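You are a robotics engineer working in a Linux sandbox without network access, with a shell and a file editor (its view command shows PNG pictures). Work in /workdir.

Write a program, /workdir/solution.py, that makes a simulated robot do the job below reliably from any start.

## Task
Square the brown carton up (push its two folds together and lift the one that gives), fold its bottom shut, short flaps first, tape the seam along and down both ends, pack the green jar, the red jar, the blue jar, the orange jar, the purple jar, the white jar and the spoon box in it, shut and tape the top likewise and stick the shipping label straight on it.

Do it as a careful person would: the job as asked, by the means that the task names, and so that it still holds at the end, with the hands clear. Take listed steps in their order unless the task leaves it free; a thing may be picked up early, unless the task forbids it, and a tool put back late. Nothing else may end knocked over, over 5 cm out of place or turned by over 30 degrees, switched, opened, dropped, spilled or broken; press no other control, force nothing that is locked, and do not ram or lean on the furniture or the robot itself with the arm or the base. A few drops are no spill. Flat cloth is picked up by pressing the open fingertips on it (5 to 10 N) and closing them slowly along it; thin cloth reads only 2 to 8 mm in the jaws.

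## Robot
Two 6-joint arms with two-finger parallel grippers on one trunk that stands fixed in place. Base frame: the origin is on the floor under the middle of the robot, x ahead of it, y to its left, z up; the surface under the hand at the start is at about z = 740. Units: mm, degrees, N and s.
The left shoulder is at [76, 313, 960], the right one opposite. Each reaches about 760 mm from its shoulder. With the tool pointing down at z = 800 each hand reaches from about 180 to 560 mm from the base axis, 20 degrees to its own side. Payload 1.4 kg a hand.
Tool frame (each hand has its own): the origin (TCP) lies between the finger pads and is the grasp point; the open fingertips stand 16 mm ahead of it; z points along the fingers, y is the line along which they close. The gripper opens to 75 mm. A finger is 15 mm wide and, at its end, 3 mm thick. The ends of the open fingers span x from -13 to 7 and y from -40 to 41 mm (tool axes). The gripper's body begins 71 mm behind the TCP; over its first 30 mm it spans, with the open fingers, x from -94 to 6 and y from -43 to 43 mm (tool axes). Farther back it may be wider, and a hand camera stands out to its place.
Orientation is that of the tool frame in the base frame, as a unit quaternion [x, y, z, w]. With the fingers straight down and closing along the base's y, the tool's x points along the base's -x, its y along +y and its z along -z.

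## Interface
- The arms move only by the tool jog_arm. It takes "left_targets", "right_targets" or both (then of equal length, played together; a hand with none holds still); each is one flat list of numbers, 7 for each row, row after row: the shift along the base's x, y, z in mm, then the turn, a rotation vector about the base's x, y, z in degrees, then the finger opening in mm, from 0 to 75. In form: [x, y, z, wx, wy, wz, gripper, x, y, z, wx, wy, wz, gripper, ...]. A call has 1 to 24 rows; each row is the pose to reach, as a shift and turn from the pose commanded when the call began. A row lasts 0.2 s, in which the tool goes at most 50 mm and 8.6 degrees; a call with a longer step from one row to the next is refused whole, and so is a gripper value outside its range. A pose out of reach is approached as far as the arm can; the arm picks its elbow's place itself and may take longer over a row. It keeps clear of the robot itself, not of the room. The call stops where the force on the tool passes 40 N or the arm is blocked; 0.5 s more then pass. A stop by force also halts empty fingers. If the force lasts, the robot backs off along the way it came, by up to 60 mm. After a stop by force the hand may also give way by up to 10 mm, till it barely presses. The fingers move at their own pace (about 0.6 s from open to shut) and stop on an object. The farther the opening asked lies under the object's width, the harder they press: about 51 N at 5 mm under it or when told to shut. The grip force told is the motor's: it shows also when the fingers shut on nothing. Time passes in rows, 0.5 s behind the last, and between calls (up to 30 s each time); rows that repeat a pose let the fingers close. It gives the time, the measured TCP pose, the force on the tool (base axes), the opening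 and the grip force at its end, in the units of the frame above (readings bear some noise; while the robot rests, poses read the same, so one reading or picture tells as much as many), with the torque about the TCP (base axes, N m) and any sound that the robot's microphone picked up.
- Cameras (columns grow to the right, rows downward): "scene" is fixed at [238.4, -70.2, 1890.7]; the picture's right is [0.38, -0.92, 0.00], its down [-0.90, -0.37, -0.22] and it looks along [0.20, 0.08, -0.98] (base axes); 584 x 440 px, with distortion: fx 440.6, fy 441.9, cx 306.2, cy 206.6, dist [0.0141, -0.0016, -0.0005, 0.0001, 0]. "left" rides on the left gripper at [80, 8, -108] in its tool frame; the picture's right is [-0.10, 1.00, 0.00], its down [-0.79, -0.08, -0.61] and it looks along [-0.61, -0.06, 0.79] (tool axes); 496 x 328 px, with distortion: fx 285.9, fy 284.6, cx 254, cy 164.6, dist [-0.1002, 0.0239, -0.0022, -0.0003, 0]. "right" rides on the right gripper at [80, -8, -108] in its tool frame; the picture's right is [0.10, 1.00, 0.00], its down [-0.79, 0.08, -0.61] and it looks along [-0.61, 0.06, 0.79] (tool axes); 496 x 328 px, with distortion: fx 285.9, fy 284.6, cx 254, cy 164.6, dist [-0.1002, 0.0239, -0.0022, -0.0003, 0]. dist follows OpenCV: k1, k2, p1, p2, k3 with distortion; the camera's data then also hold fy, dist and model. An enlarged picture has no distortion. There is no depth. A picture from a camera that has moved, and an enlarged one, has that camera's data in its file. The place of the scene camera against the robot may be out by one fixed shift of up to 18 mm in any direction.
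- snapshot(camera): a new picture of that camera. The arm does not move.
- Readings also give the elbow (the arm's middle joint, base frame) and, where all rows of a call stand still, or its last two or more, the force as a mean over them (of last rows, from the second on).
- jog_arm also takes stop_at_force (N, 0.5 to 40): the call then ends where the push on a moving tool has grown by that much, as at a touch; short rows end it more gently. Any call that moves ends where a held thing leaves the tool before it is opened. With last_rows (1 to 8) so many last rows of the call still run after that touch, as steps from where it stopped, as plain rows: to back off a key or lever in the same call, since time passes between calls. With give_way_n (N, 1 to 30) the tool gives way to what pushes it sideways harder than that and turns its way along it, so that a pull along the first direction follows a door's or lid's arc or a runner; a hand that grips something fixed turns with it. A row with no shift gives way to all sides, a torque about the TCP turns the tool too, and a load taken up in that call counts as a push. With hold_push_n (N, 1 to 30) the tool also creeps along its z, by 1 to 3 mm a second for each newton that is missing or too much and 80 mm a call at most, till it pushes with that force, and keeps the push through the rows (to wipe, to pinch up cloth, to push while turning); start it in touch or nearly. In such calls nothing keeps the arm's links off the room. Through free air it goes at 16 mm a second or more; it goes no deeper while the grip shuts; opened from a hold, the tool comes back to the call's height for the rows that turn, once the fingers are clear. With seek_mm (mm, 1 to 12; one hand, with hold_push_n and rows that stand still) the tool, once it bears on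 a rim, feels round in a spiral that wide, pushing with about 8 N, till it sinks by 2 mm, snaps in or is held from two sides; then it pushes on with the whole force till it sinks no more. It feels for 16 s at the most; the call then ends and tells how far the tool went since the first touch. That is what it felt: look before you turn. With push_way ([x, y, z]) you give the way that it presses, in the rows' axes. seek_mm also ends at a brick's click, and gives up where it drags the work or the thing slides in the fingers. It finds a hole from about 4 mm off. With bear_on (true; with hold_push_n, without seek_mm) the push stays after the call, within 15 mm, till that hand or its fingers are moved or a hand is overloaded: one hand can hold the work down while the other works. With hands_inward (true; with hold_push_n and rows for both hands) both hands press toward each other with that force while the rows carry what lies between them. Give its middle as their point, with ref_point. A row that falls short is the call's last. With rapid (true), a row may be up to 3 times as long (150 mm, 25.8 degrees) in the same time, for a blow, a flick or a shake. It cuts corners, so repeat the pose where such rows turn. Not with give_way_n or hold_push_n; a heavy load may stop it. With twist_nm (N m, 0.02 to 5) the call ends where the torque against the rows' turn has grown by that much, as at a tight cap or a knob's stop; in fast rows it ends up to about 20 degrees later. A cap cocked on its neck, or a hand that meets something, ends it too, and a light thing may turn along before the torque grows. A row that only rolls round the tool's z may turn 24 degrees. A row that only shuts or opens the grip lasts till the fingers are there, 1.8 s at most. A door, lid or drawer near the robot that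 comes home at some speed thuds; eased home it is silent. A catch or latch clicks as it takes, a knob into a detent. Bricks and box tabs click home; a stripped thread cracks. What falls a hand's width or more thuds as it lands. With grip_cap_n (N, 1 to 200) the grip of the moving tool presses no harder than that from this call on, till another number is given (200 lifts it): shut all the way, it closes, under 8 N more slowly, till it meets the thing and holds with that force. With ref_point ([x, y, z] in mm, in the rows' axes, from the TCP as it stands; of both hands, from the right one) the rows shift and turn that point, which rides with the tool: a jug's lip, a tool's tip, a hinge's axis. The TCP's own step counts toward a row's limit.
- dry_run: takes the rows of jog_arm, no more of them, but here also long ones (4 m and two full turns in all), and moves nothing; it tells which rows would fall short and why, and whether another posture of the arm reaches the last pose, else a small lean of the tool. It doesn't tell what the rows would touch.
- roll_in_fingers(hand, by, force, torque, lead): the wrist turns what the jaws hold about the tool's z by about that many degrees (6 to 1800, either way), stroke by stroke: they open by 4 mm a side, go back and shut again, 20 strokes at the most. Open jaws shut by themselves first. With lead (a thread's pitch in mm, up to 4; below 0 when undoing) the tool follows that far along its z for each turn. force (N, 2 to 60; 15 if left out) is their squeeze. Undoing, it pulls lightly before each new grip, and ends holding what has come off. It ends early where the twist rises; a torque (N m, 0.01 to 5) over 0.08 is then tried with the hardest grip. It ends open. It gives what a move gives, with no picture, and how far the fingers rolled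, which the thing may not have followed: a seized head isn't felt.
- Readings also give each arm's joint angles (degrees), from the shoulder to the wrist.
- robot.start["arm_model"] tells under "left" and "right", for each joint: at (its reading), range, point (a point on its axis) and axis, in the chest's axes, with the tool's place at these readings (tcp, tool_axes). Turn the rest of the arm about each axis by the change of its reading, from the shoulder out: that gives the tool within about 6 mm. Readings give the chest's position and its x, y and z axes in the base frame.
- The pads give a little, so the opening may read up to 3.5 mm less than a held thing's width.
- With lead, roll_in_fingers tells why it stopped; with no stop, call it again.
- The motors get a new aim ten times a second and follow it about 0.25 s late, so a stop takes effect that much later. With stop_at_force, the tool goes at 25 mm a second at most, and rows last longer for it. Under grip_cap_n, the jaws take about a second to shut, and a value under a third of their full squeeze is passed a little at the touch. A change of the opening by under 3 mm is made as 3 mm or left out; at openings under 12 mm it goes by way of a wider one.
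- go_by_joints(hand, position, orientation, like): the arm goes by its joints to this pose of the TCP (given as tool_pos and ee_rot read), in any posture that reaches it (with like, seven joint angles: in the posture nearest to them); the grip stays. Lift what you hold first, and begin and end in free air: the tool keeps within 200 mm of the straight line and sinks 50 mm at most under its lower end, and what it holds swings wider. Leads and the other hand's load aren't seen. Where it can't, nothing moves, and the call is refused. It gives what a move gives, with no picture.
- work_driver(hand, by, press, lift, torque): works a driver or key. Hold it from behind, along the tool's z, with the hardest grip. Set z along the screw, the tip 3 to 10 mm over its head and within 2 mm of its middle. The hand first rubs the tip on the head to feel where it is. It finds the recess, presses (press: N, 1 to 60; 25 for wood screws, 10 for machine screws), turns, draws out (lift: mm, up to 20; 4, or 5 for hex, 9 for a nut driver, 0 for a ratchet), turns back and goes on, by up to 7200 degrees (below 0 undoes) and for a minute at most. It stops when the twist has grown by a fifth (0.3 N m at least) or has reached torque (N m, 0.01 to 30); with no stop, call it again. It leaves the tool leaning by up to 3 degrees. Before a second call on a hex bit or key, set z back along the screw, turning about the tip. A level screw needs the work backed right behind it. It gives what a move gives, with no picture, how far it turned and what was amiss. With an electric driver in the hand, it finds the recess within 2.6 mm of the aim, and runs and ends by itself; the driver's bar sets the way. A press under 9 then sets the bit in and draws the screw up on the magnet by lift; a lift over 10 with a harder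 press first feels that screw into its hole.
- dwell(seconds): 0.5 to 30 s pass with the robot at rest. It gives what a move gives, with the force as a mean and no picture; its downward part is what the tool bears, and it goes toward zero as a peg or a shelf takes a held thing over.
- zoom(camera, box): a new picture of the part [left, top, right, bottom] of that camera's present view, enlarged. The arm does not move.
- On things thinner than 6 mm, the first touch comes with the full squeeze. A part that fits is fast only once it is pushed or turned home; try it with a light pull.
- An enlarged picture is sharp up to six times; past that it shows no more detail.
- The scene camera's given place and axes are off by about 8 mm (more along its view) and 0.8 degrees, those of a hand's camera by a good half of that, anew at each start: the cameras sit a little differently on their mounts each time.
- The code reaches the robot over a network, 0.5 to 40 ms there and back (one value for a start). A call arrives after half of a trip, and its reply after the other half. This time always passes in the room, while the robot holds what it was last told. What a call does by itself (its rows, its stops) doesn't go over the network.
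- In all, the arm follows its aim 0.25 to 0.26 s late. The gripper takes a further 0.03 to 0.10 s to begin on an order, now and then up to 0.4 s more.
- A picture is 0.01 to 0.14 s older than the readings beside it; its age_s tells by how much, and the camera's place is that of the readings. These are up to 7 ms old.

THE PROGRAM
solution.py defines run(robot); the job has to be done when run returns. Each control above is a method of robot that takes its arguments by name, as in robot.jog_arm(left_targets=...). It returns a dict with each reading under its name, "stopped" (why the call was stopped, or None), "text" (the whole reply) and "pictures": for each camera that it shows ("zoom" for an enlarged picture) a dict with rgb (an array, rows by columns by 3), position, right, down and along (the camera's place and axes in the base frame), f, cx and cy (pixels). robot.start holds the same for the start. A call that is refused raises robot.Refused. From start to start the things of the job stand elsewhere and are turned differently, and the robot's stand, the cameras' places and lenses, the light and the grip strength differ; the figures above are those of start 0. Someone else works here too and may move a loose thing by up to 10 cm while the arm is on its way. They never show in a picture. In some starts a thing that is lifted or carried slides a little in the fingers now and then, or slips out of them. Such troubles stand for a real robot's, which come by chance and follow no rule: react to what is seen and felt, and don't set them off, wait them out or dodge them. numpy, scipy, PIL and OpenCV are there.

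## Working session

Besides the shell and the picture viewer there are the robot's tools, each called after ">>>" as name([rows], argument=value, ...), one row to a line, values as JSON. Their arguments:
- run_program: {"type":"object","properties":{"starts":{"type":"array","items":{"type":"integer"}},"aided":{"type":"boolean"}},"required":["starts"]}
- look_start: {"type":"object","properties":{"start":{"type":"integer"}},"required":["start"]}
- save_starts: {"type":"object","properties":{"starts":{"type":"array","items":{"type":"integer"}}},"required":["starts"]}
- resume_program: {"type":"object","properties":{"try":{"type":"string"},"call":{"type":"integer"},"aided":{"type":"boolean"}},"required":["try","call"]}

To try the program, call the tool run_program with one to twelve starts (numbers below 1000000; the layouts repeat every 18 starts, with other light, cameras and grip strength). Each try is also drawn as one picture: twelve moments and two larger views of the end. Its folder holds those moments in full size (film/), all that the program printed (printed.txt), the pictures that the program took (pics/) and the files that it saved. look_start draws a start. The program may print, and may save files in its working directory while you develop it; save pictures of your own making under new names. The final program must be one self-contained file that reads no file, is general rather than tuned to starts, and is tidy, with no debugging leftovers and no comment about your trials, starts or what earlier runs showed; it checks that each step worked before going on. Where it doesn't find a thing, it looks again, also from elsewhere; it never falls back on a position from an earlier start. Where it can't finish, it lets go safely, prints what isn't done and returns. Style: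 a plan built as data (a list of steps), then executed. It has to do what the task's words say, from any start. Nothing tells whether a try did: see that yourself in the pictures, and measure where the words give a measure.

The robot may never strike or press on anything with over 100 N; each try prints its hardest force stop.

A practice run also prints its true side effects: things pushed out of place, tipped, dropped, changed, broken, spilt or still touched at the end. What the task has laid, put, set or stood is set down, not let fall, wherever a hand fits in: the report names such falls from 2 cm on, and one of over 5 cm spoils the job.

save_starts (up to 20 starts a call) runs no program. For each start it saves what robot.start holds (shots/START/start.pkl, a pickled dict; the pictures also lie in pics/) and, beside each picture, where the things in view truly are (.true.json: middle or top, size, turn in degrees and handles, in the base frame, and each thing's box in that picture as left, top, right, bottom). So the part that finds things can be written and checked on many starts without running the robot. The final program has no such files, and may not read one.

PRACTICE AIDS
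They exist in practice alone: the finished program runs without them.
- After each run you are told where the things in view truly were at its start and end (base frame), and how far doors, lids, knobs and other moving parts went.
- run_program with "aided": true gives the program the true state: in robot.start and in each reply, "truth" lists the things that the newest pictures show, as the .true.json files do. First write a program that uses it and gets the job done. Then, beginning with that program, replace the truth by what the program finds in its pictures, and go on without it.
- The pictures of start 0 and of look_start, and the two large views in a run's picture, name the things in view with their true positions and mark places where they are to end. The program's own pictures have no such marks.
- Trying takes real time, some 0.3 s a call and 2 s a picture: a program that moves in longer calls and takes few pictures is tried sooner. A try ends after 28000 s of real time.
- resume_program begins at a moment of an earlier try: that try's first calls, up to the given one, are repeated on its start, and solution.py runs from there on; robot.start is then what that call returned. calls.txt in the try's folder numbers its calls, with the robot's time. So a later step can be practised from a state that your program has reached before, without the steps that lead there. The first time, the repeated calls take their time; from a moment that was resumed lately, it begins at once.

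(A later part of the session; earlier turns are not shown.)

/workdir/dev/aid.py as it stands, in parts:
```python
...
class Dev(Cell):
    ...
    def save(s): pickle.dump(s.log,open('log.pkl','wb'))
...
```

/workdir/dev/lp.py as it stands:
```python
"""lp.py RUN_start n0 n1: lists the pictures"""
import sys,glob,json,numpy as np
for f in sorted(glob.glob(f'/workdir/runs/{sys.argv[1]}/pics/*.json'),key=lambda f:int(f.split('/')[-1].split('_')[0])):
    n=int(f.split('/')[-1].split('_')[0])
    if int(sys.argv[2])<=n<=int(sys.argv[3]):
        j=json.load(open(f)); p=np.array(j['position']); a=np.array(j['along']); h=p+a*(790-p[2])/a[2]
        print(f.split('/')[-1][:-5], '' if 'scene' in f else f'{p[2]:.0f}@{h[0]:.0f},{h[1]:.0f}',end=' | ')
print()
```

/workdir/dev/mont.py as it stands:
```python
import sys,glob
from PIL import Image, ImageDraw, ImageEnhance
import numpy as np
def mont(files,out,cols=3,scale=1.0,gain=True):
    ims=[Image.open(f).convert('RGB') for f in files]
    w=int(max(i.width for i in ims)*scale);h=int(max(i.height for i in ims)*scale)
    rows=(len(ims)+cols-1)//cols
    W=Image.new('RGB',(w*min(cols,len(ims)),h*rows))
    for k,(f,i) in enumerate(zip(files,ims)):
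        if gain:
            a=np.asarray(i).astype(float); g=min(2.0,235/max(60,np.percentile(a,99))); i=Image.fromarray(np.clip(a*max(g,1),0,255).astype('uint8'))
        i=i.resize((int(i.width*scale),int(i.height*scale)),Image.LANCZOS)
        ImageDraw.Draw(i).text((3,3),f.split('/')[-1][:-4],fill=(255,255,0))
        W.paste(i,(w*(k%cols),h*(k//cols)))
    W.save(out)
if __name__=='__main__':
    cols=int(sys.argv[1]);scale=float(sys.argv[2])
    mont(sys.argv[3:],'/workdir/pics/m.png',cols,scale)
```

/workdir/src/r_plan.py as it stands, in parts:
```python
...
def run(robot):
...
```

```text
truly, parts that move: brown carton back bottom flap turns from 90 (shut) to 0 (open) degrees: 0 at the start, 0 to 90.4 on the way, 90 at the end; brown carton back wall turns from 90 (shut) to 0 (open) degrees: 178 at the start, 45 to 178 on the way, 92.1 at the end; brown carton front bottom flap turns from 90 (shut) to 0 (open) degrees: 0 at the start, 0 to 90.4 on the way, 90.1 at the end; brown carton right bottom flap turns from 90 (shut) to 0 (open) degrees: -0 at the start, -0 to 161.9 on the way, 89.8 at the end; brown carton right wall turns from 90 (shut) to 0 (open) degrees: 2 at the start, 2 to 135.1 on the way, 87.9 at the end; brown carton left bottom flap turns from 90 (shut) to 0 (open) degrees: 0 at the start, 0 to 161.2 on the way, 89.8 at the end; brown carton left wall turns from 90 (shut) to 0 (open) degrees: 2 at the start, 2 to 135.1 on the way, 87.9 at the end; brown carton left top flap turns from 90 (shut) to 0 (open) degrees: 0 at the start, -93.6 to 0 on the way, -42.8 at the end
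spread the short top flaps: stopped in row 1 (left hand): the held thing left the tool; the commanded pose is now the measured one
pack the blue jar: the blue jar is not to be seen
pack the blue jar: the blue jar is not to be seen
pack the blue jar: the blue jar is not to be seen
pack the blue jar: the blue jar is not to be seen
pack the blue jar: the blue jar is not to be seen
pack the blue jar: the blue jar is not to be seen
pack the blue jar: the blue jar is not to be seen
pack the blue jar: the blue jar is not to be seen
Not done: pack the blue jar; pack the orange jar; pack the purple jar; pack the white jar; pack the spoon box; raise the short top flaps; fold the top shut; tape the top; stick the label on; put the tape gun back

start 151: the program ran to its end; ended at 2216 s after 1016 calls; force stops 1, the hardest at 40 N; side effects: none; picture: runs/077_start151/film.png
truly, at the start (base frame, mm): brown carton middle [316.0, 4.0, 742.0], turned -91.0 degrees; green jar middle [209.0, 158.0, 768.0], turned -28.0 degrees; brown carton inside top [276.0, 4.0, 818.0], turned -91.0 degrees; red jar middle [425.0, 186.0, 768.0], turned 15.0 degrees; blue jar middle [320.0, 174.0, 768.0], turned -102.0 degrees; orange jar middle [244.0, 283.0, 768.0], turned -44.0 degrees; purple jar middle [524.0, -34.0, 768.0], turned -138.0 degrees; white jar middle [520.0, 98.0, 768.0], turned -8.0 degrees; spoon box middle [548.0, 211.0, 756.0], turned 24.0 degrees; shipping label middle [418.0, -478.0, 815.0], turned -95.0 degrees; brown carton back wall middle [314.0, -146.0, 751.0], turned to 178.0 degrees (shut 90.0, open 0.0); brown carton back top flap middle [397.0, -147.0, 751.0], turned to 0.0 degrees (shut 90.0, open 0.0); brown carton right wall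 middle [313.0, -181.0, 744.0], turned to 2.0 degrees (shut 90.0, open 0.0); brown carton back bottom flap middle [230.0, -145.0, 751.0], turned to 0.0 degrees (shut 90.0, open 0.0); brown carton right bottom flap middle [233.0, -180.0, 744.0], turned to -0.0 degrees (shut 90.0, open 0.0); brown carton left wall middle [316.0, 39.0, 748.0], turned to 2.0 degrees (shut 90.0, open 0.0)
truly, at the end (base frame, mm): brown carton middle [480.0, -1.0, 787.0], turned -70.0 degrees; shipping label middle [376.0, -39.0, 835.0], turned 20.0 degrees; red tape gun middle [369.0, -319.0, 769.0], turned -1.0 degrees; red baby shorts middle [384.0, 470.0, 768.0], its own corners (two of the hem, then the upper outer ends) [[366.0, 415.0, 745.0], [330.0, 486.0, 745.0], [388.0, 509.0, 745.0], [420.0, 515.0, 746.0]], the middle of its top edge [375.0, 548.0, 773.0], 33% lying open; laundry basket middle [388.0, 475.0, 772.0], turned -90.0 degrees; label feeder middle [443.0, -480.0, 777.0], turned -95.0 degrees; brown carton right top flap middle [433.0, -97.0, 829.0], turned to 89.9 degrees (shut 90.0, open 0.0); brown carton right wall middle [446.0, -133.0, 787.0], turned to 89.6 degrees (shut 90.0, open 0.0); brown carton left wall middle [370.0, 78.0, 787.0], turned to 89.6 degrees (shut 90.0, open 0.0); brown carton left top flap middle [383.0, 42.0, 829.0], turned to 89.9 degrees (shut 90.0, open 0.0); brown carton back top flap middle [372.0, -41.0, 833.0], turned to 90.2 degrees (shut 90.0, open 0.0); brown carton back wall middle [336.0, -54.0, 787.0], turned to 90.4 degrees (shut 90.0, open 0.0); brown carton front top flap middle [444.0, -14.0, 833.0], turned to 90.2 degrees (shut 90.0, open 0.0); bearing bush middle [358.0, -660.0, 749.0], turned -90.0 degrees; thrust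 washer middle [423.0, -660.0, 743.0], turned -90.0 degrees
truly, parts that move: brown carton back wall turns from 90 (shut) to 0 (open) degrees: 178 at the start, 45 to 178 on the way, 90.4 at the end; brown carton back top flap turns from 90 (shut) to 0 (open) degrees: 0 at the start, 0 to 90.3 on the way, 90.2 at the end; brown carton right wall turns from 90 (shut) to 0 (open) degrees: 2 at the start, 2 to 135 on the way, 89.6 at the end; brown carton back bottom flap turns from 90 (shut) to 0 (open) degrees: 0 at the start, 0 to 90.4 on the way, 90 at the end; brown carton right bottom flap turns from 90 (shut) to 0 (open) degrees: -0 at the start, -0 to 160.2 on the way, 89.7 at the end; brown carton left wall turns from 90 (shut) to 0 (open) degrees: 2 at the start, 2 to 135 on the way, 89.6 at the end; brown carton left top flap turns from 90 (shut) to 0 (open) degrees: 0 at the start, -95.2 to 97.6 on the way, 89.9 at the end; brown carton left bottom flap turns from 90 (shut) to 0 (open) degrees: 0 at the start, 0 to 161.9 on the way, 89.7 at the end
stand it bottom up: the purple jar is no longer where it was
The carton is packed, taped and labelled.

start 152: the program ran to its end; ended at 2118 s after 982 calls; force stops 0; side effects: none; picture: runs/077_start152/film.png
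truly, at the start (base frame, mm): brown carton middle [355.0, 58.0, 742.0], turned -92.0 degrees; green jar middle [454.0, 205.0, 768.0], turned 154.0 degrees; brown carton inside top [315.0, 59.0, 818.0], turned -92.0 degrees; red jar middle [346.0, 312.0, 768.0], turned 75.0 degrees; blue jar middle [494.0, 290.0, 768.0], turned 23.0 degrees; orange jar middle [594.0, 223.0, 768.0], turned -34.0 degrees; purple jar middle [570.0, 125.0, 768.0], turned -123.0 degrees; white jar middle [294.0, 222.0, 768.0], turned 82.0 degrees; spoon box middle [570.0, -100.0, 756.0], turned -115.0 degrees; shipping label middle [499.0, -436.0, 815.0], turned -91.0 degrees; brown carton back bottom flap middle [266.0, -89.0, 751.0], turned to 0.0 degrees (shut 90.0, open 0.0); brown carton right bottom flap middle [268.0, -124.0, 744.0], turned to -0.0 degrees (shut 90.0, open 0.0); brown carton back wall middle [350.0, -92.0, 751.0], turned to 178.0 degrees (shut 90.0, open 0.0); brown carton right wall middle [348.0, -127.0, 744.0], turned to 2.0 degrees (shut 90.0, open 0.0); brown carton left wall middle [356.0, 93.0, 748.0], turned to 2.0 degrees (shut 90.0, open 0.0); brown carton front bottom flap middle [271.0, 61.0, 742.0], turned to 0.0 degrees (shut 90.0, open 0.0)
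truly, at the end (base frame, mm): brown carton middle [480.0, 22.0, 787.0], turned -34.0 degrees; shipping label middle [415.0, -67.0, 836.0], turned 55.0 degrees; red tape gun middle [395.0, -280.0, 769.0], turned 2.0 degrees; label feeder middle [525.0, -436.0, 777.0], turned -91.0 degrees; red baby shorts middle [434.0, 520.0, 768.0], its own corners (two of the hem, then the upper outer ends) [[416.0, 465.0, 745.0], [380.0, 536.0, 745.0], [438.0, 559.0, 745.0], [470.0, 565.0, 746.0]], the middle of its top edge [425.0, 598.0, 773.0], 33% lying open; laundry basket middle [438.0, 525.0, 772.0], turned -90.0 degrees; brown carton back top flap middle [414.0, -74.0, 833.0], turned to 90.3 degrees (shut 90.0, open 0.0); brown carton back wall middle [393.0, -105.0, 787.0], turned to 89.9 degrees (shut 90.0, open 0.0); brown carton right top flap middle [497.0, -83.0, 829.0], turned to 90.0 degrees (shut 90.0, open 0.0); bearing bush middle [408.0, -610.0, 749.0], turned -90.0 degrees; brown carton right wall middle [529.0, -104.0, 787.0], turned to 90.1 degrees (shut 90.0, open 0.0); brown carton left top flap middle [375.0, 0.0, 829.0], turned to 90.0 degrees (shut 90.0, open 0.0); brown carton front top flap middle [458.0, -10.0, 833.0], turned to 90.2 degrees (shut 90.0, open 0.0); brown carton left wall middle [344.0, 21.0, 787.0], turned to 90.1 degrees (shut 90.0, open 0.0); thrust washer middle [473.0, -610.0, 743.0], turned -90.0 degrees
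truly, parts that move: brown carton back bottom flap turns from 90 (shut) to 0 (open) degrees: 0 at the start, 0 to 90.4 on the way, 90 at the end; brown carton right bottom flap turns from 90 (shut) to 0 (open) degrees: -0 at the start, -0 to 161.1 on the way, 89.7 at the end; brown carton back wall turns from 90 (shut) to 0 (open) degrees: 178 at the start, 45 to 178 on the way, 89.9 at the end; brown carton right wall turns from 90 (shut) to 0 (open) degrees: 2 at the start, 2 to 135.1 on the way, 90.1 at the end; brown carton left wall turns from 90 (shut) to 0 (open) degrees: 2 at the start, 2 to 135.1 on the way, 90.1 at the end; brown carton front bottom flap turns from 90 (shut) to 0 (open) degrees: 0 at the start, 0 to 90.4 on the way, 90 at the end; brown carton left bottom flap turns from 90 (shut) to 0 (open) degrees: 0 at the start, 0 to 160.8 on the way, 89.7 at the end; brown carton left top flap turns from 90 (shut) to 0 (open) degrees: 0 at the start, -93.4 to 97.3 on the way, 90 at the end
pack the orange jar: the orange jar is no longer where it was
pack the spoon box: stopped in row 7 (left hand): the held thing left the tool; the commanded pose is now the measured one
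The carton is packed, taped and labelled.

start 153: the program ran to its end; ended at 2127 s after 975 calls; force stops 0; side effects: none; picture: runs/077_start153/film.png
truly, at the start (base frame, mm): brown carton middle [430.0, 155.0, 742.0], turned -76.0 degrees; green jar middle [324.0, 321.0, 768.0], turned 72.0 degrees; brown carton inside top [392.0, 145.0, 818.0], turned -76.0 degrees; red jar middle [364.0, 442.0, 768.0], turned -91.0 degrees; blue jar middle [466.0, 333.0, 768.0], turned 164.0 degrees; orange jar middle [647.0, 453.0, 768.0], turned -46.0 degrees; purple jar middle [616.0, 215.0, 768.0], turned 99.0 degrees; white jar middle [474.0, 458.0, 768.0], turned -22.0 degrees; spoon box middle [549.0, 390.0, 756.0], turned -81.0 degrees; shipping label middle [564.0, -332.0, 815.0], turned -83.0 degrees; brown carton back bottom flap middle [386.0, -11.0, 751.0], turned to 0.0 degrees (shut 90.0, open 0.0); brown carton right bottom flap middle [398.0, -44.0, 744.0], turned to -0.0 degrees (shut 90.0, open 0.0); brown carton front bottom flap middle [349.0, 134.0, 742.0], turned to 0.0 degrees (shut 90.0, open 0.0); brown carton left bottom flap middle [344.0, 169.0, 748.0], turned to 0.0 degrees (shut 90.0, open 0.0); brown carton back wall middle [467.0, 10.0, 751.0], turned to 178.0 degrees (shut 90.0, open 0.0); red tape gun middle [423.0, -172.0, 769.0], turned 0.0 degrees
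truly, at the end (base frame, mm): brown carton middle [532.0, 66.0, 787.0], turned -35.0 degrees; shipping label middle [467.0, -25.0, 835.0], turned 56.0 degrees; red tape gun middle [427.0, -173.0, 769.0], turned 0.0 degrees; bearing bush middle [458.0, -510.0, 749.0], turned -90.0 degrees; label feeder middle [590.0, -329.0, 777.0], turned -83.0 degrees; brown carton left top flap middle [428.0, 45.0, 829.0], turned to 90.0 degrees (shut 90.0, open 0.0); thrust washer middle [523.0, -510.0, 743.0], turned -90.0 degrees; brown carton left wall middle [396.0, 66.0, 787.0], turned to 89.6 degrees (shut 90.0, open 0.0); thumb nut middle [453.0, -580.0, 747.0], turned -90.0 degrees; brown carton back wall middle [445.0, -61.0, 787.0], turned to 90.4 degrees (shut 90.0, open 0.0); brown carton back top flap middle [467.0, -29.0, 833.0], turned to 90.3 degrees (shut 90.0, open 0.0); red baby shorts middle [484.0, 620.0, 768.0], its own corners (two of the hem, then the upper outer ends) [[466.0, 565.0, 745.0], [430.0, 636.0, 745.0], [488.0, 659.0, 745.0], [520.0, 664.0, 746.0]], the middle of its top edge [475.0, 697.0, 773.0], 33% lying open; thumb nut middle [518.0, -580.0, 747.0], turned -90.0 degrees; brown carton front top flap middle [510.0, 35.0, 833.0], turned to 90.2 degrees (shut 90.0, open 0.0); laundry basket middle [488.0, 625.0, 772.0], turned -90.0 degrees; brown carton right top flap middle [549.0, -39.0, 829.0], turned to 90.0 degrees (shut 90.0, open 0.0)
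truly, parts that move: brown carton back bottom flap turns from 90 (shut) to 0 (open) degrees: 0 at the start, 0 to 90.4 on the way, 90 at the end; brown carton right bottom flap turns from 90 (shut) to 0 (open) degrees: -0 at the start, -0 to 163.6 on the way, 89.7 at the end; brown carton front bottom flap turns from 90 (shut) to 0 (open) degrees: 0 at the start, 0 to 90.4 on the way, 90 at the end; brown carton left bottom flap turns from 90 (shut) to 0 (open) degrees: 0 at the start, 0 to 159.7 on the way, 89.7 at the end; brown carton back wall turns from 90 (shut) to 0 (open) degrees: 178 at the start, 45 to 178 on the way, 90.4 at the end; brown carton left wall turns from 90 (shut) to 0 (open) degrees: 2 at the start, 2 to 135 on the way, 89.6 at the end; brown carton left top flap turns from 90 (shut) to 0 (open) degrees: 0 at the start, -94.3 to 98.1 on the way, 90 at the end; brown carton front top flap turns from 90 (shut) to 0 (open) degrees: 0 at the start, -3.8 to 90.3 on the way, 90.2 at the end
The carton is packed, taped and labelled.

start 154: the program ran to its end; ended at 2531 s after 1166 calls; force stops 0; side effects: none; picture: runs/077_start154/film.png
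truly, at the start (base frame, mm): brown carton middle [316.0, 127.0, 742.0], turned -95.0 degrees; green jar middle [331.0, 339.0, 768.0], turned -8.0 degrees; brown carton inside top [277.0, 130.0, 818.0], turned -95.0 degrees; red jar middle [266.0, 451.0, 768.0], turned -167.0 degrees; blue jar middle [442.0, 340.0, 768.0], turned -86.0 degrees; orange jar middle [417.0, 423.0, 768.0], turned -1.0 degrees; purple jar middle [554.0, 241.0, 768.0], turned -138.0 degrees; white jar middle [535.0, 364.0, 768.0], turned -43.0 degrees; spoon box middle [647.0, 368.0, 756.0], turned 48.0 degrees; shipping label middle [472.0, -327.0, 815.0], turned -93.0 degrees; brown carton back wall middle [302.0, -23.0, 751.0], turned to 178.0 degrees (shut 90.0, open 0.0); brown carton back bottom flap middle [219.0, -15.0, 751.0], turned to 0.0 degrees (shut 90.0, open 0.0); brown carton back top flap middle [386.0, -31.0, 751.0], turned to 0.0 degrees (shut 90.0, open 0.0); brown carton front bottom flap middle [233.0, 135.0, 742.0], turned to 0.0 degrees (shut 90.0, open 0.0); brown carton left wall middle [320.0, 162.0, 748.0], turned to 2.0 degrees (shut 90.0, open 0.0); brown carton left bottom flap middle [240.0, 169.0, 748.0], turned to 0.0 degrees (shut 90.0, open 0.0)
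truly, at the end (base frame, mm): brown carton middle [473.0, 174.0, 787.0], turned -17.0 degrees; shipping label middle [438.0, 69.0, 835.0], turned -108.0 degrees; label feeder middle [498.0, -328.0, 777.0], turned -93.0 degrees; brown carton left top flap middle [377.0, 122.0, 829.0], turned to 90.0 degrees (shut 90.0, open 0.0); brown carton front top flap middle [462.0, 137.0, 833.0], turned to 90.2 degrees (shut 90.0, open 0.0); brown carton left wall middle [341.0, 134.0, 787.0], turned to 91.8 degrees (shut 90.0, open 0.0); bearing bush middle [408.0, -510.0, 749.0], turned -90.0 degrees; red tape gun middle [433.0, -171.0, 769.0], turned -2.0 degrees; thrust washer middle [473.0, -510.0, 743.0], turned -90.0 degrees; brown carton back top flap middle [434.0, 65.0, 833.0], turned to 90.3 degrees (shut 90.0, open 0.0); thumb nut middle [403.0, -580.0, 747.0], turned -90.0 degrees; brown carton right top flap middle [519.0, 80.0, 829.0], turned to 90.0 degrees (shut 90.0, open 0.0); thumb nut middle [468.0, -580.0, 747.0], turned -90.0 degrees; red baby shorts middle [434.0, 620.0, 768.0], its own corners (two of the hem, then the upper outer ends) [[416.0, 565.0, 745.0], [380.0, 636.0, 745.0], [438.0, 659.0, 745.0], [470.0, 664.0, 746.0]], the middle of its top edge [425.0, 697.0, 773.0], 33% lying open; laundry basket middle [438.0, 625.0, 772.0], turned -90.0 degrees; brown carton back wall middle [423.0, 28.0, 787.0], turned to 88.2 degrees (shut 90.0, open 0.0)
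truly, parts that move: brown carton back wall turns from 90 (shut) to 0 (open) degrees: 178 at the start, 45 to 178 on the way, 88.2 at the end; brown carton back bottom flap turns from 90 (shut) to 0 (open) degrees: 0 at the start, 0 to 90.4 on the way, 90 at the end; brown carton back top flap turns from 90 (shut) to 0 (open) degrees: 0 at the start, -0.7 to 90.3 on the way, 90.3 at the end; brown carton front bottom flap turns from 90 (shut) to 0 (open) degrees: 0 at the start, 0 to 90.3 on the way, 90 at the end; brown carton left wall turns from 90 (shut) to 0 (open) degrees: 2 at the start, 2 to 135 on the way, 91.8 at the end; brown carton left bottom flap turns from 90 (shut) to 0 (open) degrees: 0 at the start, 0 to 162.6 on the way, 89.7 at the end; brown carton left top flap turns from 90 (shut) to 0 (open) degrees: 0 at the start, -93.7 to 90.7 on the way, 90 at the end; brown carton front top flap turns from 90 (shut) to 0 (open) degrees: 0 at the start, -1.6 to 90.3 on the way, 90.2 at the end
tape the bottom: there is no room for the hands
pack the blue jar: the hand missed the blue jar
The carton is packed, taped and labelled.

start 155: the program ran to its end; ended at 1967 s after 894 calls; force stops 0; side effects: none; picture: runs/077_start155/film.png
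truly, at the start (base frame, mm): brown carton middle [453.0, 146.0, 742.0], turned -67.0 degrees; green jar middle [368.0, 428.0, 768.0], turned 82.0 degrees; brown carton inside top [417.0, 130.0, 818.0], turned -67.0 degrees; red jar middle [291.0, 497.0, 768.0], turned -23.0 degrees; blue jar middle [498.0, 322.0, 768.0], turned 129.0 degrees; orange jar middle [393.0, 333.0, 768.0], turned 56.0 degrees; purple jar middle [644.0, 96.0, 768.0], turned 82.0 degrees; white jar middle [545.0, 448.0, 768.0], turned 82.0 degrees; spoon box middle [594.0, 217.0, 756.0], turned 111.0 degrees; shipping label middle [577.0, -328.0, 815.0], turned -94.0 degrees; brown carton front bottom flap middle [376.0, 113.0, 742.0], turned to 0.0 degrees (shut 90.0, open 0.0); brown carton back bottom flap middle [435.0, -25.0, 751.0], turned to 0.0 degrees (shut 90.0, open 0.0); brown carton left bottom flap middle [366.0, 147.0, 748.0], turned to 0.0 degrees (shut 90.0, open 0.0); brown carton left wall middle [439.0, 178.0, 748.0], turned to 2.0 degrees (shut 90.0, open 0.0); brown carton back wall middle [512.0, 8.0, 751.0], turned to 178.0 degrees (shut 90.0, open 0.0); red tape gun middle [511.0, -177.0, 769.0], turned 1.0 degrees
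truly, at the end (base frame, mm): brown carton middle [481.0, 111.0, 787.0], turned -24.0 degrees; shipping label middle [437.0, 8.0, 835.0], turned -114.0 degrees; brown carton left top flap middle [384.0, 71.0, 829.0], turned to 90.0 degrees (shut 90.0, open 0.0); bearing bush middle [458.0, -510.0, 749.0], turned -90.0 degrees; brown carton front top flap middle [466.0, 76.0, 833.0], turned to 90.2 degrees (shut 90.0, open 0.0); brown carton left wall middle [349.0, 86.0, 787.0], turned to 88.8 degrees (shut 90.0, open 0.0); label feeder middle [602.0, -329.0, 777.0], turned -94.0 degrees; red tape gun middle [514.0, -180.0, 769.0], turned 1.0 degrees; thrust washer middle [523.0, -510.0, 743.0], turned -90.0 degrees; thumb nut middle [453.0, -580.0, 747.0], turned -90.0 degrees; brown carton back top flap middle [437.0, 5.0, 833.0], turned to 90.3 degrees (shut 90.0, open 0.0); red baby shorts middle [484.0, 620.0, 768.0], its own corners (two of the hem, then the upper outer ends) [[466.0, 565.0, 745.0], [430.0, 636.0, 745.0], [488.0, 659.0, 745.0], [520.0, 664.0, 746.0]], the middle of its top edge [475.0, 697.0, 773.0], 33% lying open; thumb nut middle [518.0, -580.0, 747.0], turned -90.0 degrees; brown carton back wall middle [422.0, -30.0, 787.0], turned to 91.2 degrees (shut 90.0, open 0.0); laundry basket middle [488.0, 625.0, 772.0], turned -90.0 degrees; brown carton right top flap middle [518.0, 10.0, 829.0], turned to 90.0 degrees (shut 90.0, open 0.0)
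truly, parts that move: brown carton front bottom flap turns from 90 (shut) to 0 (open) degrees: 0 at the start, 0 to 90.4 on the way, 90 at the end; brown carton back bottom flap turns from 90 (shut) to 0 (open) degrees: 0 at the start, 0 to 90.4 on the way, 90 at the end; brown carton left bottom flap turns from 90 (shut) to 0 (open) degrees: 0 at the start, 0 to 163.3 on the way, 89.7 at the end; brown carton left wall turns from 90 (shut) to 0 (open) degrees: 2 at the start, 2 to 135 on the way, 88.8 at the end; brown carton back wall turns from 90 (shut) to 0 (open) degrees: 178 at the start, 45 to 178 on the way, 91.2 at the end; brown carton left top flap turns from 90 (shut) to 0 (open) degrees: 0 at the start, -92.9 to 90 on the way, 90 at the end; brown carton front top flap turns from 90 (shut) to 0 (open) degrees: 0 at the start, -1.4 to 90.3 on the way, 90.2 at the end; brown carton back top flap turns from 90 (shut) to 0 (open) degrees: 0 at the start, -2 to 90.3 on the way, 90.3 at the end
The carton is packed, taped and labelled.

start 156: the program ran to its end; ended at 2947 s after 1412 calls; force stops 0; side effects: none; picture: runs/077_start156/film.png
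truly, at the start (base frame, mm): brown carton middle [392.0, 55.0, 742.0], turned -91.0 degrees; green jar middle [242.0, 281.0, 768.0], turned -9.0 degrees; brown carton inside top [352.0, 56.0, 818.0], turned -91.0 degrees; red jar middle [318.0, 309.0, 768.0], turned 19.0 degrees; blue jar middle [263.0, 205.0, 768.0], turned 50.0 degrees; orange jar middle [417.0, 376.0, 768.0], turned 3.0 degrees; purple jar middle [585.0, 290.0, 768.0], turned 18.0 degrees; white jar middle [468.0, 223.0, 768.0], turned -79.0 degrees; spoon box middle [567.0, 22.0, 756.0], turned 92.0 degrees; shipping label middle [518.0, -425.0, 815.0], turned -92.0 degrees; brown carton back bottom flap middle [304.0, -92.0, 751.0], turned to 0.0 degrees (shut 90.0, open 0.0); brown carton back wall middle [388.0, -94.0, 751.0], turned to 178.0 degrees (shut 90.0, open 0.0); brown carton front bottom flap middle [308.0, 57.0, 742.0], turned to 0.0 degrees (shut 90.0, open 0.0); brown carton left bottom flap middle [313.0, 92.0, 748.0], turned to 0.0 degrees (shut 90.0, open 0.0); brown carton left wall middle [393.0, 90.0, 748.0], turned to 2.0 degrees (shut 90.0, open 0.0); brown carton back top flap middle [472.0, -97.0, 751.0], turned to 0.0 degrees (shut 90.0, open 0.0)
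truly, at the end (base frame, mm): brown carton middle [480.0, 33.0, 787.0], turned -27.0 degrees; shipping label middle [430.0, -65.0, 835.0], turned -117.0 degrees; red tape gun middle [423.0, -277.0, 769.0], turned -1.0 degrees; red baby shorts middle [434.0, 520.0, 768.0], its own corners (two of the hem, then the upper outer ends) [[416.0, 465.0, 745.0], [380.0, 536.0, 745.0], [438.0, 559.0, 745.0], [470.0, 564.0, 746.0]], the middle of its top edge [425.0, 597.0, 773.0], 33% lying open; label feeder middle [544.0, -426.0, 777.0], turned -92.0 degrees; laundry basket middle [438.0, 525.0, 772.0], turned -90.0 degrees; brown carton back top flap middle [427.0, -70.0, 833.0], turned to 90.3 degrees (shut 90.0, open 0.0); brown carton back wall middle [410.0, -104.0, 787.0], turned to 89.5 degrees (shut 90.0, open 0.0); brown carton right top flap middle [511.0, -68.0, 829.0], turned to 90.0 degrees (shut 90.0, open 0.0); bearing bush middle [408.0, -610.0, 749.0], turned -90.0 degrees; brown carton left top flap middle [379.0, -3.0, 829.0], turned to 90.0 degrees (shut 90.0, open 0.0); brown carton left wall middle [345.0, 14.0, 787.0], turned to 90.5 degrees (shut 90.0, open 0.0); thrust washer middle [473.0, -610.0, 743.0], turned -90.0 degrees; brown carton right wall middle [545.0, -86.0, 787.0], turned to 90.5 degrees (shut 90.0, open 0.0); brown carton front top flap middle [463.0, -1.0, 833.0], turned to 90.2 degrees (shut 90.0, open 0.0); thumb nut middle [403.0, -680.0, 747.0], turned -90.0 degrees
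truly, parts that move: brown carton back bottom flap turns from 90 (shut) to 0 (open) degrees: 0 at the start, 0 to 90.6 on the way, 90 at the end; brown carton back wall turns from 90 (shut) to 0 (open) degrees: 178 at the start, 45 to 178 on the way, 89.5 at the end; brown carton front bottom flap turns from 90 (shut) to 0 (open) degrees: 0 at the start, 0 to 90.6 on the way, 90 at the end; brown carton left bottom flap turns from 90 (shut) to 0 (open) degrees: 0 at the start, 0 to 161.3 on the way, 89.7 at the end; brown carton left wall turns from 90 (shut) to 0 (open) degrees: 2 at the start, 2 to 135 on the way, 90.5 at the end; brown carton back top flap turns from 90 (shut) to 0 (open) degrees: 0 at the start, -1.4 to 90.3 on the way, 90.3 at the end; brown carton left top flap turns from 90 (shut) to 0 (open) degrees: 0 at the start, -95.1 to 97.9 on the way, 90 at the end; brown carton front top flap turns from 90 (shut) to 0 (open) degrees: 0 at the start, -2.8 to 90.3 on the way, 90.2 at the end
tape the bottom: the tape does not lie on the seam
tape the bottom: the tape does not lie on the seam
tape the bottom: the tape does not lie on the seam
tape the bottom: the tape does not lie on the seam
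The carton is packed, taped and labelled.
```

```bash
cd /workdir
python3 dev/lp.py 077_start156 330 800; echo; python3 dev/lp.py 077_start146 700 1100; echo; python3 dev/lp.py 077_start148 830 1060; sed -n 140,226p src/n_tape.py
```

```text
331_left 1189@327,-177 | 335_right 1185@474,-142 | 340_scene  | 347_scene  | 350_left 1231@320,-76 | 354_right 1128@531,31 | 359_left 1167@479,-18 | 363_scene  | 369_scene  | 372_left 1228@318,-72 | 376_right 1227@304,129 | 381_scene  | 386_scene  | 389_left 1272@313,-74 | 393_right 1173@508,10 | 397_left 934@626,-33 | 402_scene  | 409_scene  | 412_left 1158@754,-286 | 416_right 1116@729,39 | 420_right 1083@421,-353 | 423_right 1064@416,-352 | 427_right 941@397,-287 | 439_right 1086@379,-272 | 442_right 985@465,-375 | 446_right 965@331,-416 | 451_scene  | 492_scene  | 495_left 1098@739,-313 | 499_right 1247@385,28 | 503_left 1008@558,72 | 509_scene  | 512_left 1097@738,-310 | 516_right 1247@386,30 | 520_right 1104@483,-393 | 523_right 1027@476,-381 | 527_right 964@339,-414 | 532_scene  | 597_scene  | 600_left 1137@640,-209 | 604_right 1248@378,36 | 608_left 1012@568,76 | 614_scene  | 617_left 1132@646,-212 | 621_right 1247@376,33 | 625_right 1105@491,-391 | 628_right 987@476,-378 | 632_right 965@346,-414 | 637_scene  | 692_scene  | 695_left 1135@646,-213 | 699_right 1247@379,35 | 703_left 1008@568,72 | 709_scene  | 712_left 1132@640,-211 | 716_right 1250@372,34 | 720_scene  | 727_scene  | 730_left 1222@335,-137 | 734_right 1200@576,-165 | 738_left 1009@561,76 | 742_right 1106@499,-389 | 745_right 987@484,-373 | 749_right 964@356,-413 | 754_scene  | 

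702_left 943@477,328 | 706_left 1020@533,268 | 710_left 1012@471,175 | 714_left 1056@407,134 | 718_left 1025@318,300 | 723_left 949@449,459 | 727_left 1020@417,269 | 731_left 1178@507,216 | 734_left 1203@415,64 | 737_left 1136@579,-240 | 740_left 1135@487,-269 | 743_left 1204@108,-67 | 746_left 1201@325,209 | 749_left 1202@566,309 | 753_left 1180@549,-43 | 757_left 980@680,10 | 763_scene  | 766_left 1213@281,-1 | 770_right 1263@265,131 | 774_left 980@674,12 | 777_scene  | 786_scene  | 789_left 1212@282,-2 | 793_right 1264@266,136 | 797_left 980@676,13 | 801_left 980@673,13 | 804_scene  | 812_scene  | 815_left 1212@281,-1 | 819_right 1264@264,134 | 823_left 980@678,12 | 827_left 978@676,14 | 830_scene  | 838_scene  | 841_left 1212@281,-0 | 845_right 1263@266,132 | 849_left 980@673,13 | 853_scene  | 860_scene  | 863_left 1211@249,17 | 867_right 1093@470,50 | 871_left 1003@615,-60 | 875_left 980@676,17 | 878_scene  | 886_scene  | 889_left 1211@250,20 | 893_right 1150@462,40 | 897_left 978@622,-86 | 901_left 944@673,15 | 905_left 979@617,-88 | 909_left 942@671,16 | 912_scene  | 920_scene  | 923_left 1211@251,19 | 927_right 1092@473,52 | 931_left 1005@610,-79 | 935_left 944@696,10 | 939_left 1002@609,-68 | 943_left 981@663,-7 | 947_left 978@624,-89 | 951_left 943@672,15 | 955_left 1004@611,-78 | 959_left 943@694,11 | 963_left 977@617,-72 | 968_left 1017@1000,2 | 972_left 900@622,-228 | 976_left 1025@555,-8 | 980_left 1003@628,36 | 984_left 971@713,183 | 988_left 1178@507,217 | 991_left 1204@416,64 | 994_left 1180@354,-237 | 997_left 1136@579,-243 | 1000_left 1201@567,311 | 1003_left 1202@250,160 | 1006_left 1183@403,-76 | 1009_left 1182@548,-46 | 1013_left 1218@338,-220 | 1017_left 1058@500,-138 | 1022_left 1110@346,-188 | 1027_left 1108@557,-165 | 1031_left 1146@349,-208 | 1035_left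 900@554,-290 | 1039_left 946@501,-286 | 1045_left 981@333,-286 | 1051_left 983@379,-250 | 1057_left 1006@253,-395 | 1063_scene  | 1066_left 1211@251,18 | 1070_right 1092@472,53 | 

832_left 1235@506,43 | 836_right 1190@386,107 | 840_scene  | 847_scene  | 850_left 1176@710,-277 | 854_right 1238@366,17 | 858_right 1066@564,-377 | 861_right 1130@452,-408 | 865_right 963@418,-405 | 870_scene  | 914_scene  | 917_left 1149@608,-304 | 921_right 1158@519,-161 | 925_right 1066@566,-376 | 928_right 1130@453,-408 | 932_right 963@430,-403 | 937_scene  | 984_scene  | 987_left 1150@608,-302 | 991_right 1158@522,-162 | 995_right 1047@873,-434 | 998_right 1087@661,-506 | 1006_scene  | 1022_scene  | 1025_left 1150@603,-303 | 1029_right 1159@519,-161 | 1033_right 1065@570,-369 | 1036_right 1130@457,-401 | 1040_right 949@458,-333 | 1051_right 1085@505,-203 | 1054_right 1034@512,-199 | 
def let_up(cell, hand, sideways=0 * Z):
    pose = cell.arms[hand].aim
    cell.move(speed=12, **{hand: [Aim(None), Aim(shift(0, 0, 12) @ pose), Aim(shift(sideways + 60 * Z) @ pose)]})


def plan_tape(cell):
    """The merit of taping the box where it stands, and the left hand's two holds."""
    arm, seam = cell.arms['right'], lid(cell.box)
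    guns, _ = tape_way(seam)
    poses = guns @ TAPE_GRASP
    balls = np.concatenate([arm_balls('right', poses, HANDLE_WIDTH), carried(guns, GUN_BALLS)], -2)
    joints = arm.joints_for(poses)
    score = merit(joint_room(joints).min(), min(gap(balls, cell.solids('carton', GUN)).min(),
                                                arm.trunk_room(joints).min()))
    if np.isfinite(score):
        first = press_options(cell, 'left', seam, [(72, 0), (86, 0)], SPREAD, balls[:TACKED + 1])
        second = press_options(cell, 'left', seam, [(x, -55) for x in (-70, -25, 25)], 0,
                               balls[CROSSED:] + vec(0, 0, 0, 12))
        if first and second:
            return weakest(score, first[0].merit, second[0].merit), (first[0], second[0])
    return -np.inf, None


def tape(cell):
    """Runs a strip over the seam with the gun in the right hand, feeling for the box's two ends.

    The left hand holds the flaps shut till the strip does, then the box, and takes up the roller's push.
    """
    left, right, start = cell.arms['left'], cell.arms['right'], cell.box
    first, second = best(plan_tape(cell))
    ahead = along(lid(start), X)
    print('tape', [o.merit.round(2) for o in (first, second)])  #dbg

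    def roll(station, end, share=0, speed=8, hold=1):
        seam = lid(cell.box)
        guns, pushes = (part[station + 1:end + 1] for part in tape_way(seam))
        ways = {'right': [Aim(gun @ TAPE_GRASP, None, push) for gun, push in zip(guns, pushes)]}
        if share:
            ways['left'] = [Aim(None, None, left.force * Z - share * (push @ ahead) * ahead) for push in pushes]
        cell.move(speed=speed, hold=hold, **ways)
        tape_rep(cell, seam, end, 230 * (end in (TACKED, DOWN_END, CUT)))  #dbg
        return at(inv(seam) @ right.pose, right.contact)

    cell.travel('left', first.way[0], first.opening[0])
    expect_unmoved(cell)
    bear_down(cell, 'left', first, 21, FLAP_SPRINGS * (cell.upper != SHUT))
    cell.or_else = [cell.supposed()]
    cell.set_box(upper=SHUT)
    cell.travel('right', tape_way(lid(start))[0][0] @ TAPE_GRASP)
    held_rep(cell, 'right', 'at start')  #dbg
    right.contact, cell.sounds = at(inv(TAPE_GRASP), ROLLER), ''
    slid = roll(-1, STUCK, 0.7, speed=10, hold=4)[0] - ON_FIRST_END
    if abs(slid) > 10:
        cell.set_box(shift(slid * ahead) @ cell.box)
        roll(STUCK - 1, STUCK, 0.7, hold=4)
    roll(STUCK, CLIMBED, 0.7, speed=7)
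    cell.catch_up('right', Z)
    expect('rip' in cell.sounds, 'the tape did not stick')
    roll(CLIMBED, TACKED, 0.7)
    cell.or_else = []
    let_up(cell, 'left', 40 * ahead)
    cell.go_home('left')
    roll(TACKED, CROSSED, speed=9)
    second = second._replace(way=shift(place(cell.box - start)) @ second.way)
    cell.travel('left', second.way[0], 0)
    bear_down(cell, 'left', second, 16)
    for station in (CROSSED, *[ROUNDED - 3] * 4):
        if roll(station, ROUNDED, 0.6)[2] < -3:
            break
        cell.set_box(shift(14 * ahead) @ cell.box)
    cell.catch_up('right', -Z)
    for station in (ROUNDED, DOWN_END - 1, DOWN_END - 1):
        depth = -roll(station, DOWN_END, 0.6)[2]
        roll(DOWN_END, CUT, 0.6)
        if 'snap' in cell.sounds:
            break
        cell.set_box(shift(-4 * ahead) @ cell.box)
    roll(CUT, CUT + 1, 0.6)
    let_up(cell, 'left')
    cell.go_home('left')
    roll(CUT + 1, CUT + 2, speed=15)
    right.contact = TIP * Z
    expect('snap' in cell.sounds, 'the tape was not cut')
    expect(depth > 36, 'the tape did not go down the far end')
    cell.taped.add(cell.bottom_up)
```

```bash
cd /workdir; a=runs/077_start156/pics; b=runs/077_start148/pics; c=runs/077_start146/pics; python3 dev/mont.py 4 0.9 $a/495_left.png $a/499_right.png $a/600_left.png $a/604_right.png $a/695_left.png $a/699_right.png $a/730_left.png $a/734_right.png $b/917_left.png $b/921_right.png $b/1025_left.png $b/1029_right.png $c/702_left.png $c/727_left.png $c/757_left.png $c/774_left.png; cp pics/m.png pics/m0.png; python3 - <<'E'
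import glob,json
import numpy as np
from PIL import Image, ImageDraw
W=Image.new('RGB',(6*330,4*250));k=0
for s in (145,147,148,149,151,152,153,154,155,156):
    fs=sorted(glob.glob(f'/workdir/runs/077_start{s}/pics/*.png'),key=lambda f:int(f.split('/')[-1].split('_')[0]))
    i=max(n for n,f in enumerate(fs) if 'left' in f)
    for f in fs[i:i+2]:
        im=Image.open(f).convert('RGB').crop((120,0,390,205)).resize((330,250),Image.LANCZOS)
        a=np.asarray(im).astype(float); a=np.clip(a*min(2.2,245/np.percentile(a,99)),0,255)
        im=Image.fromarray(a.astype('uint8')); ImageDraw.Draw(im).text((3,3),f'{s} '+f.split('/')[-1],fill=(255,0,0))
        W.paste(im,(330*(k%6),250*(k//6)));k+=1
W.save('/workdir/pics/m1.png')
E
```

```text
(no output)
```

View /workdir/pics/m0.png

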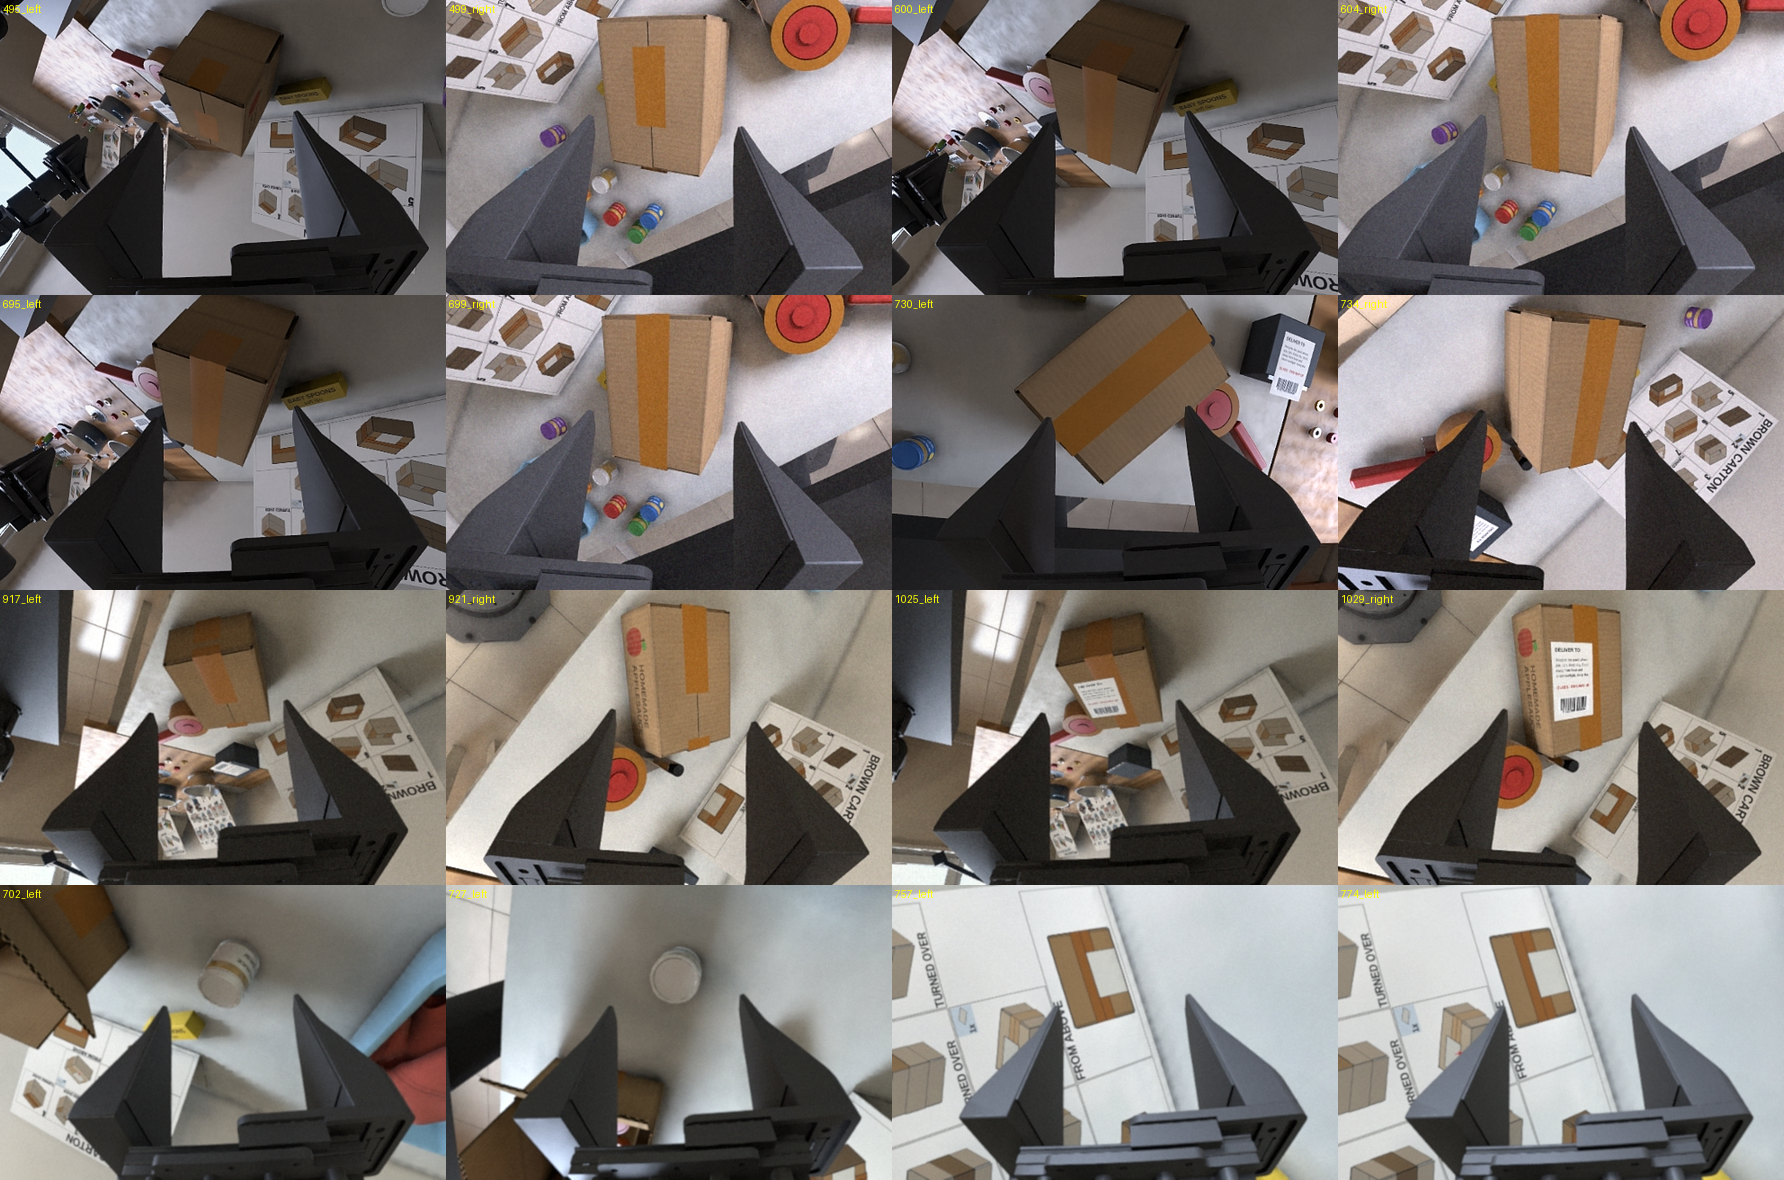

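View /workdir/pics/m1.png

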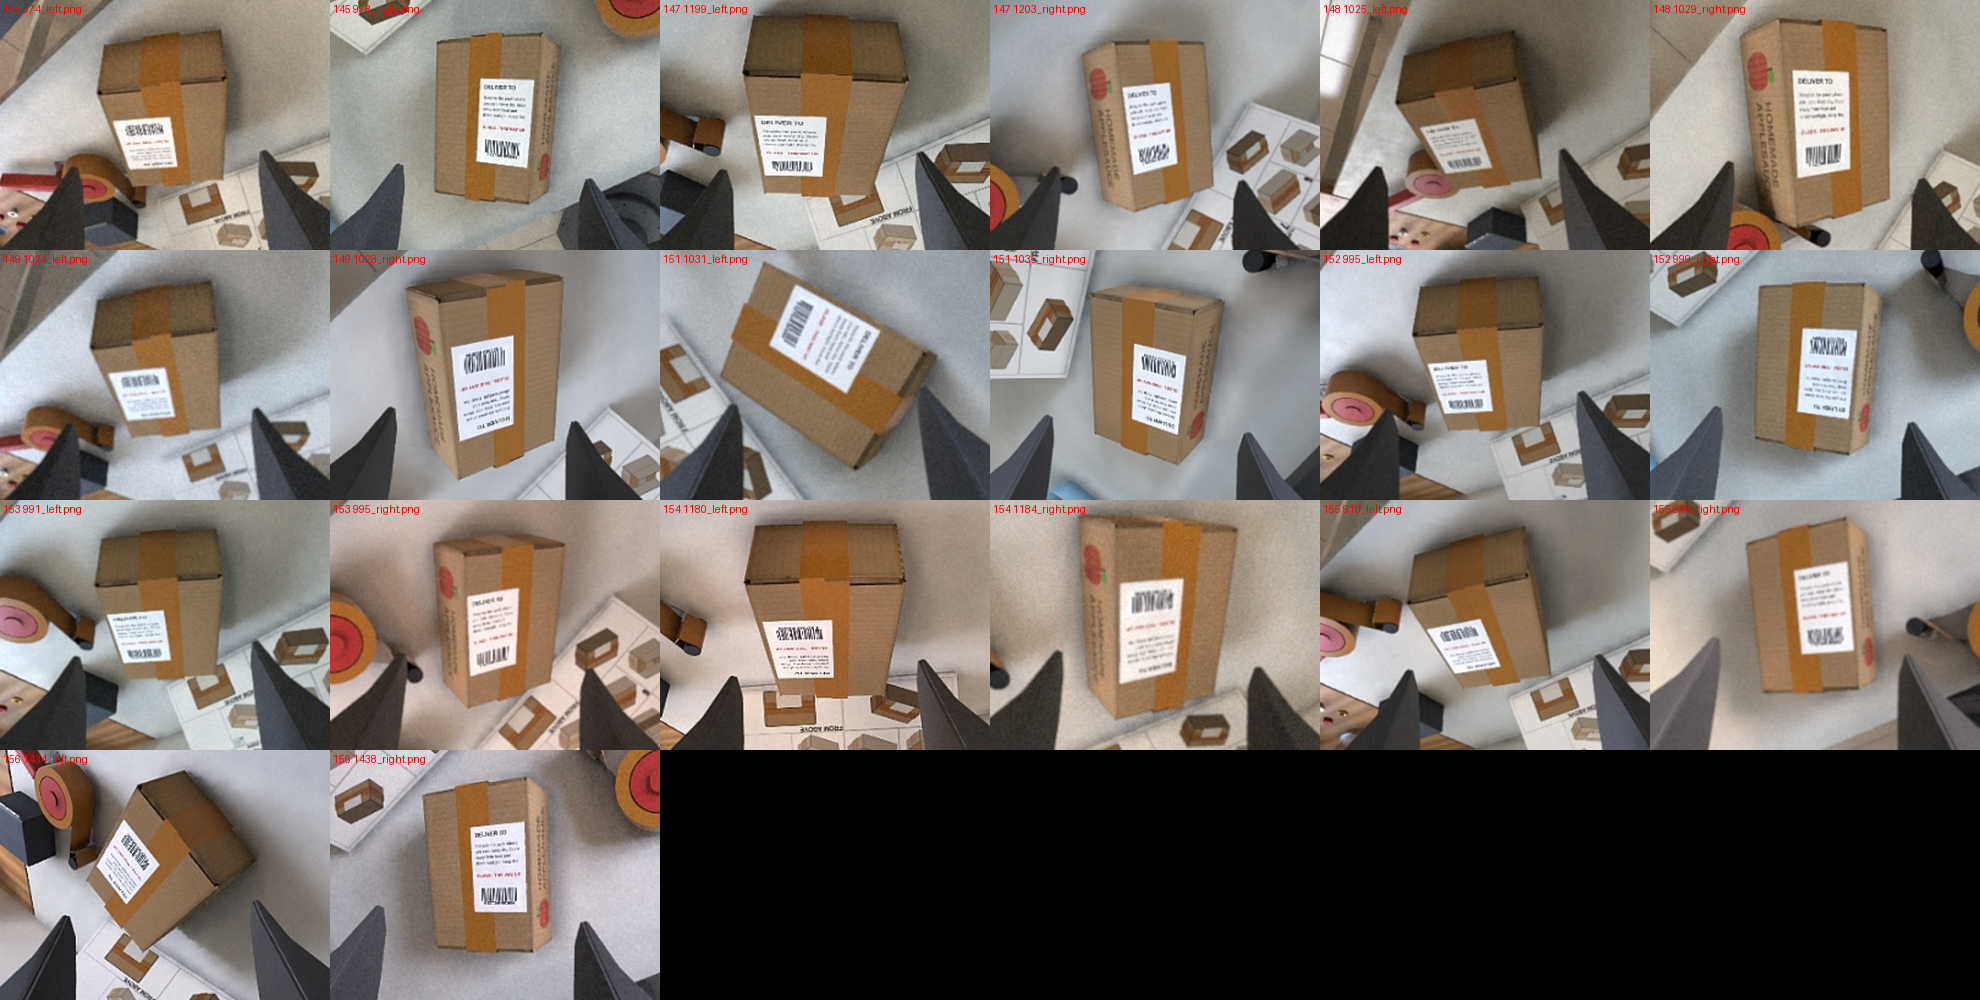

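```bash
cd /workdir; cmp solution.py runs/077_start156/solution.py && cmp solution.py dev/final_077.py && echo same; grep -c "dbg\|open(" solution.py; python3 - <<'E'
from PIL import Image
W=Image.new('RGB',(1280,1400))
W.paste(Image.open('runs/077_start150/film.png').convert('RGB'),(0,0))
W.paste(Image.open('runs/077_start146/film.png').convert('RGB').crop((0,600,1280,1000)),(0,1000))
W.save('pics/m.png')
E
grep -n "open(" solution.py | head -5
```

```text
same
4
2998:def long_flaps_open(cell):
3003:    if long_flaps_open(cell):
3058:    if long_flaps_open(cell):
3062:    expect(lag(cell, TUCK_SHORT) < 30 and not long_flaps_open(cell), 'the short flaps are not under a long one')
```

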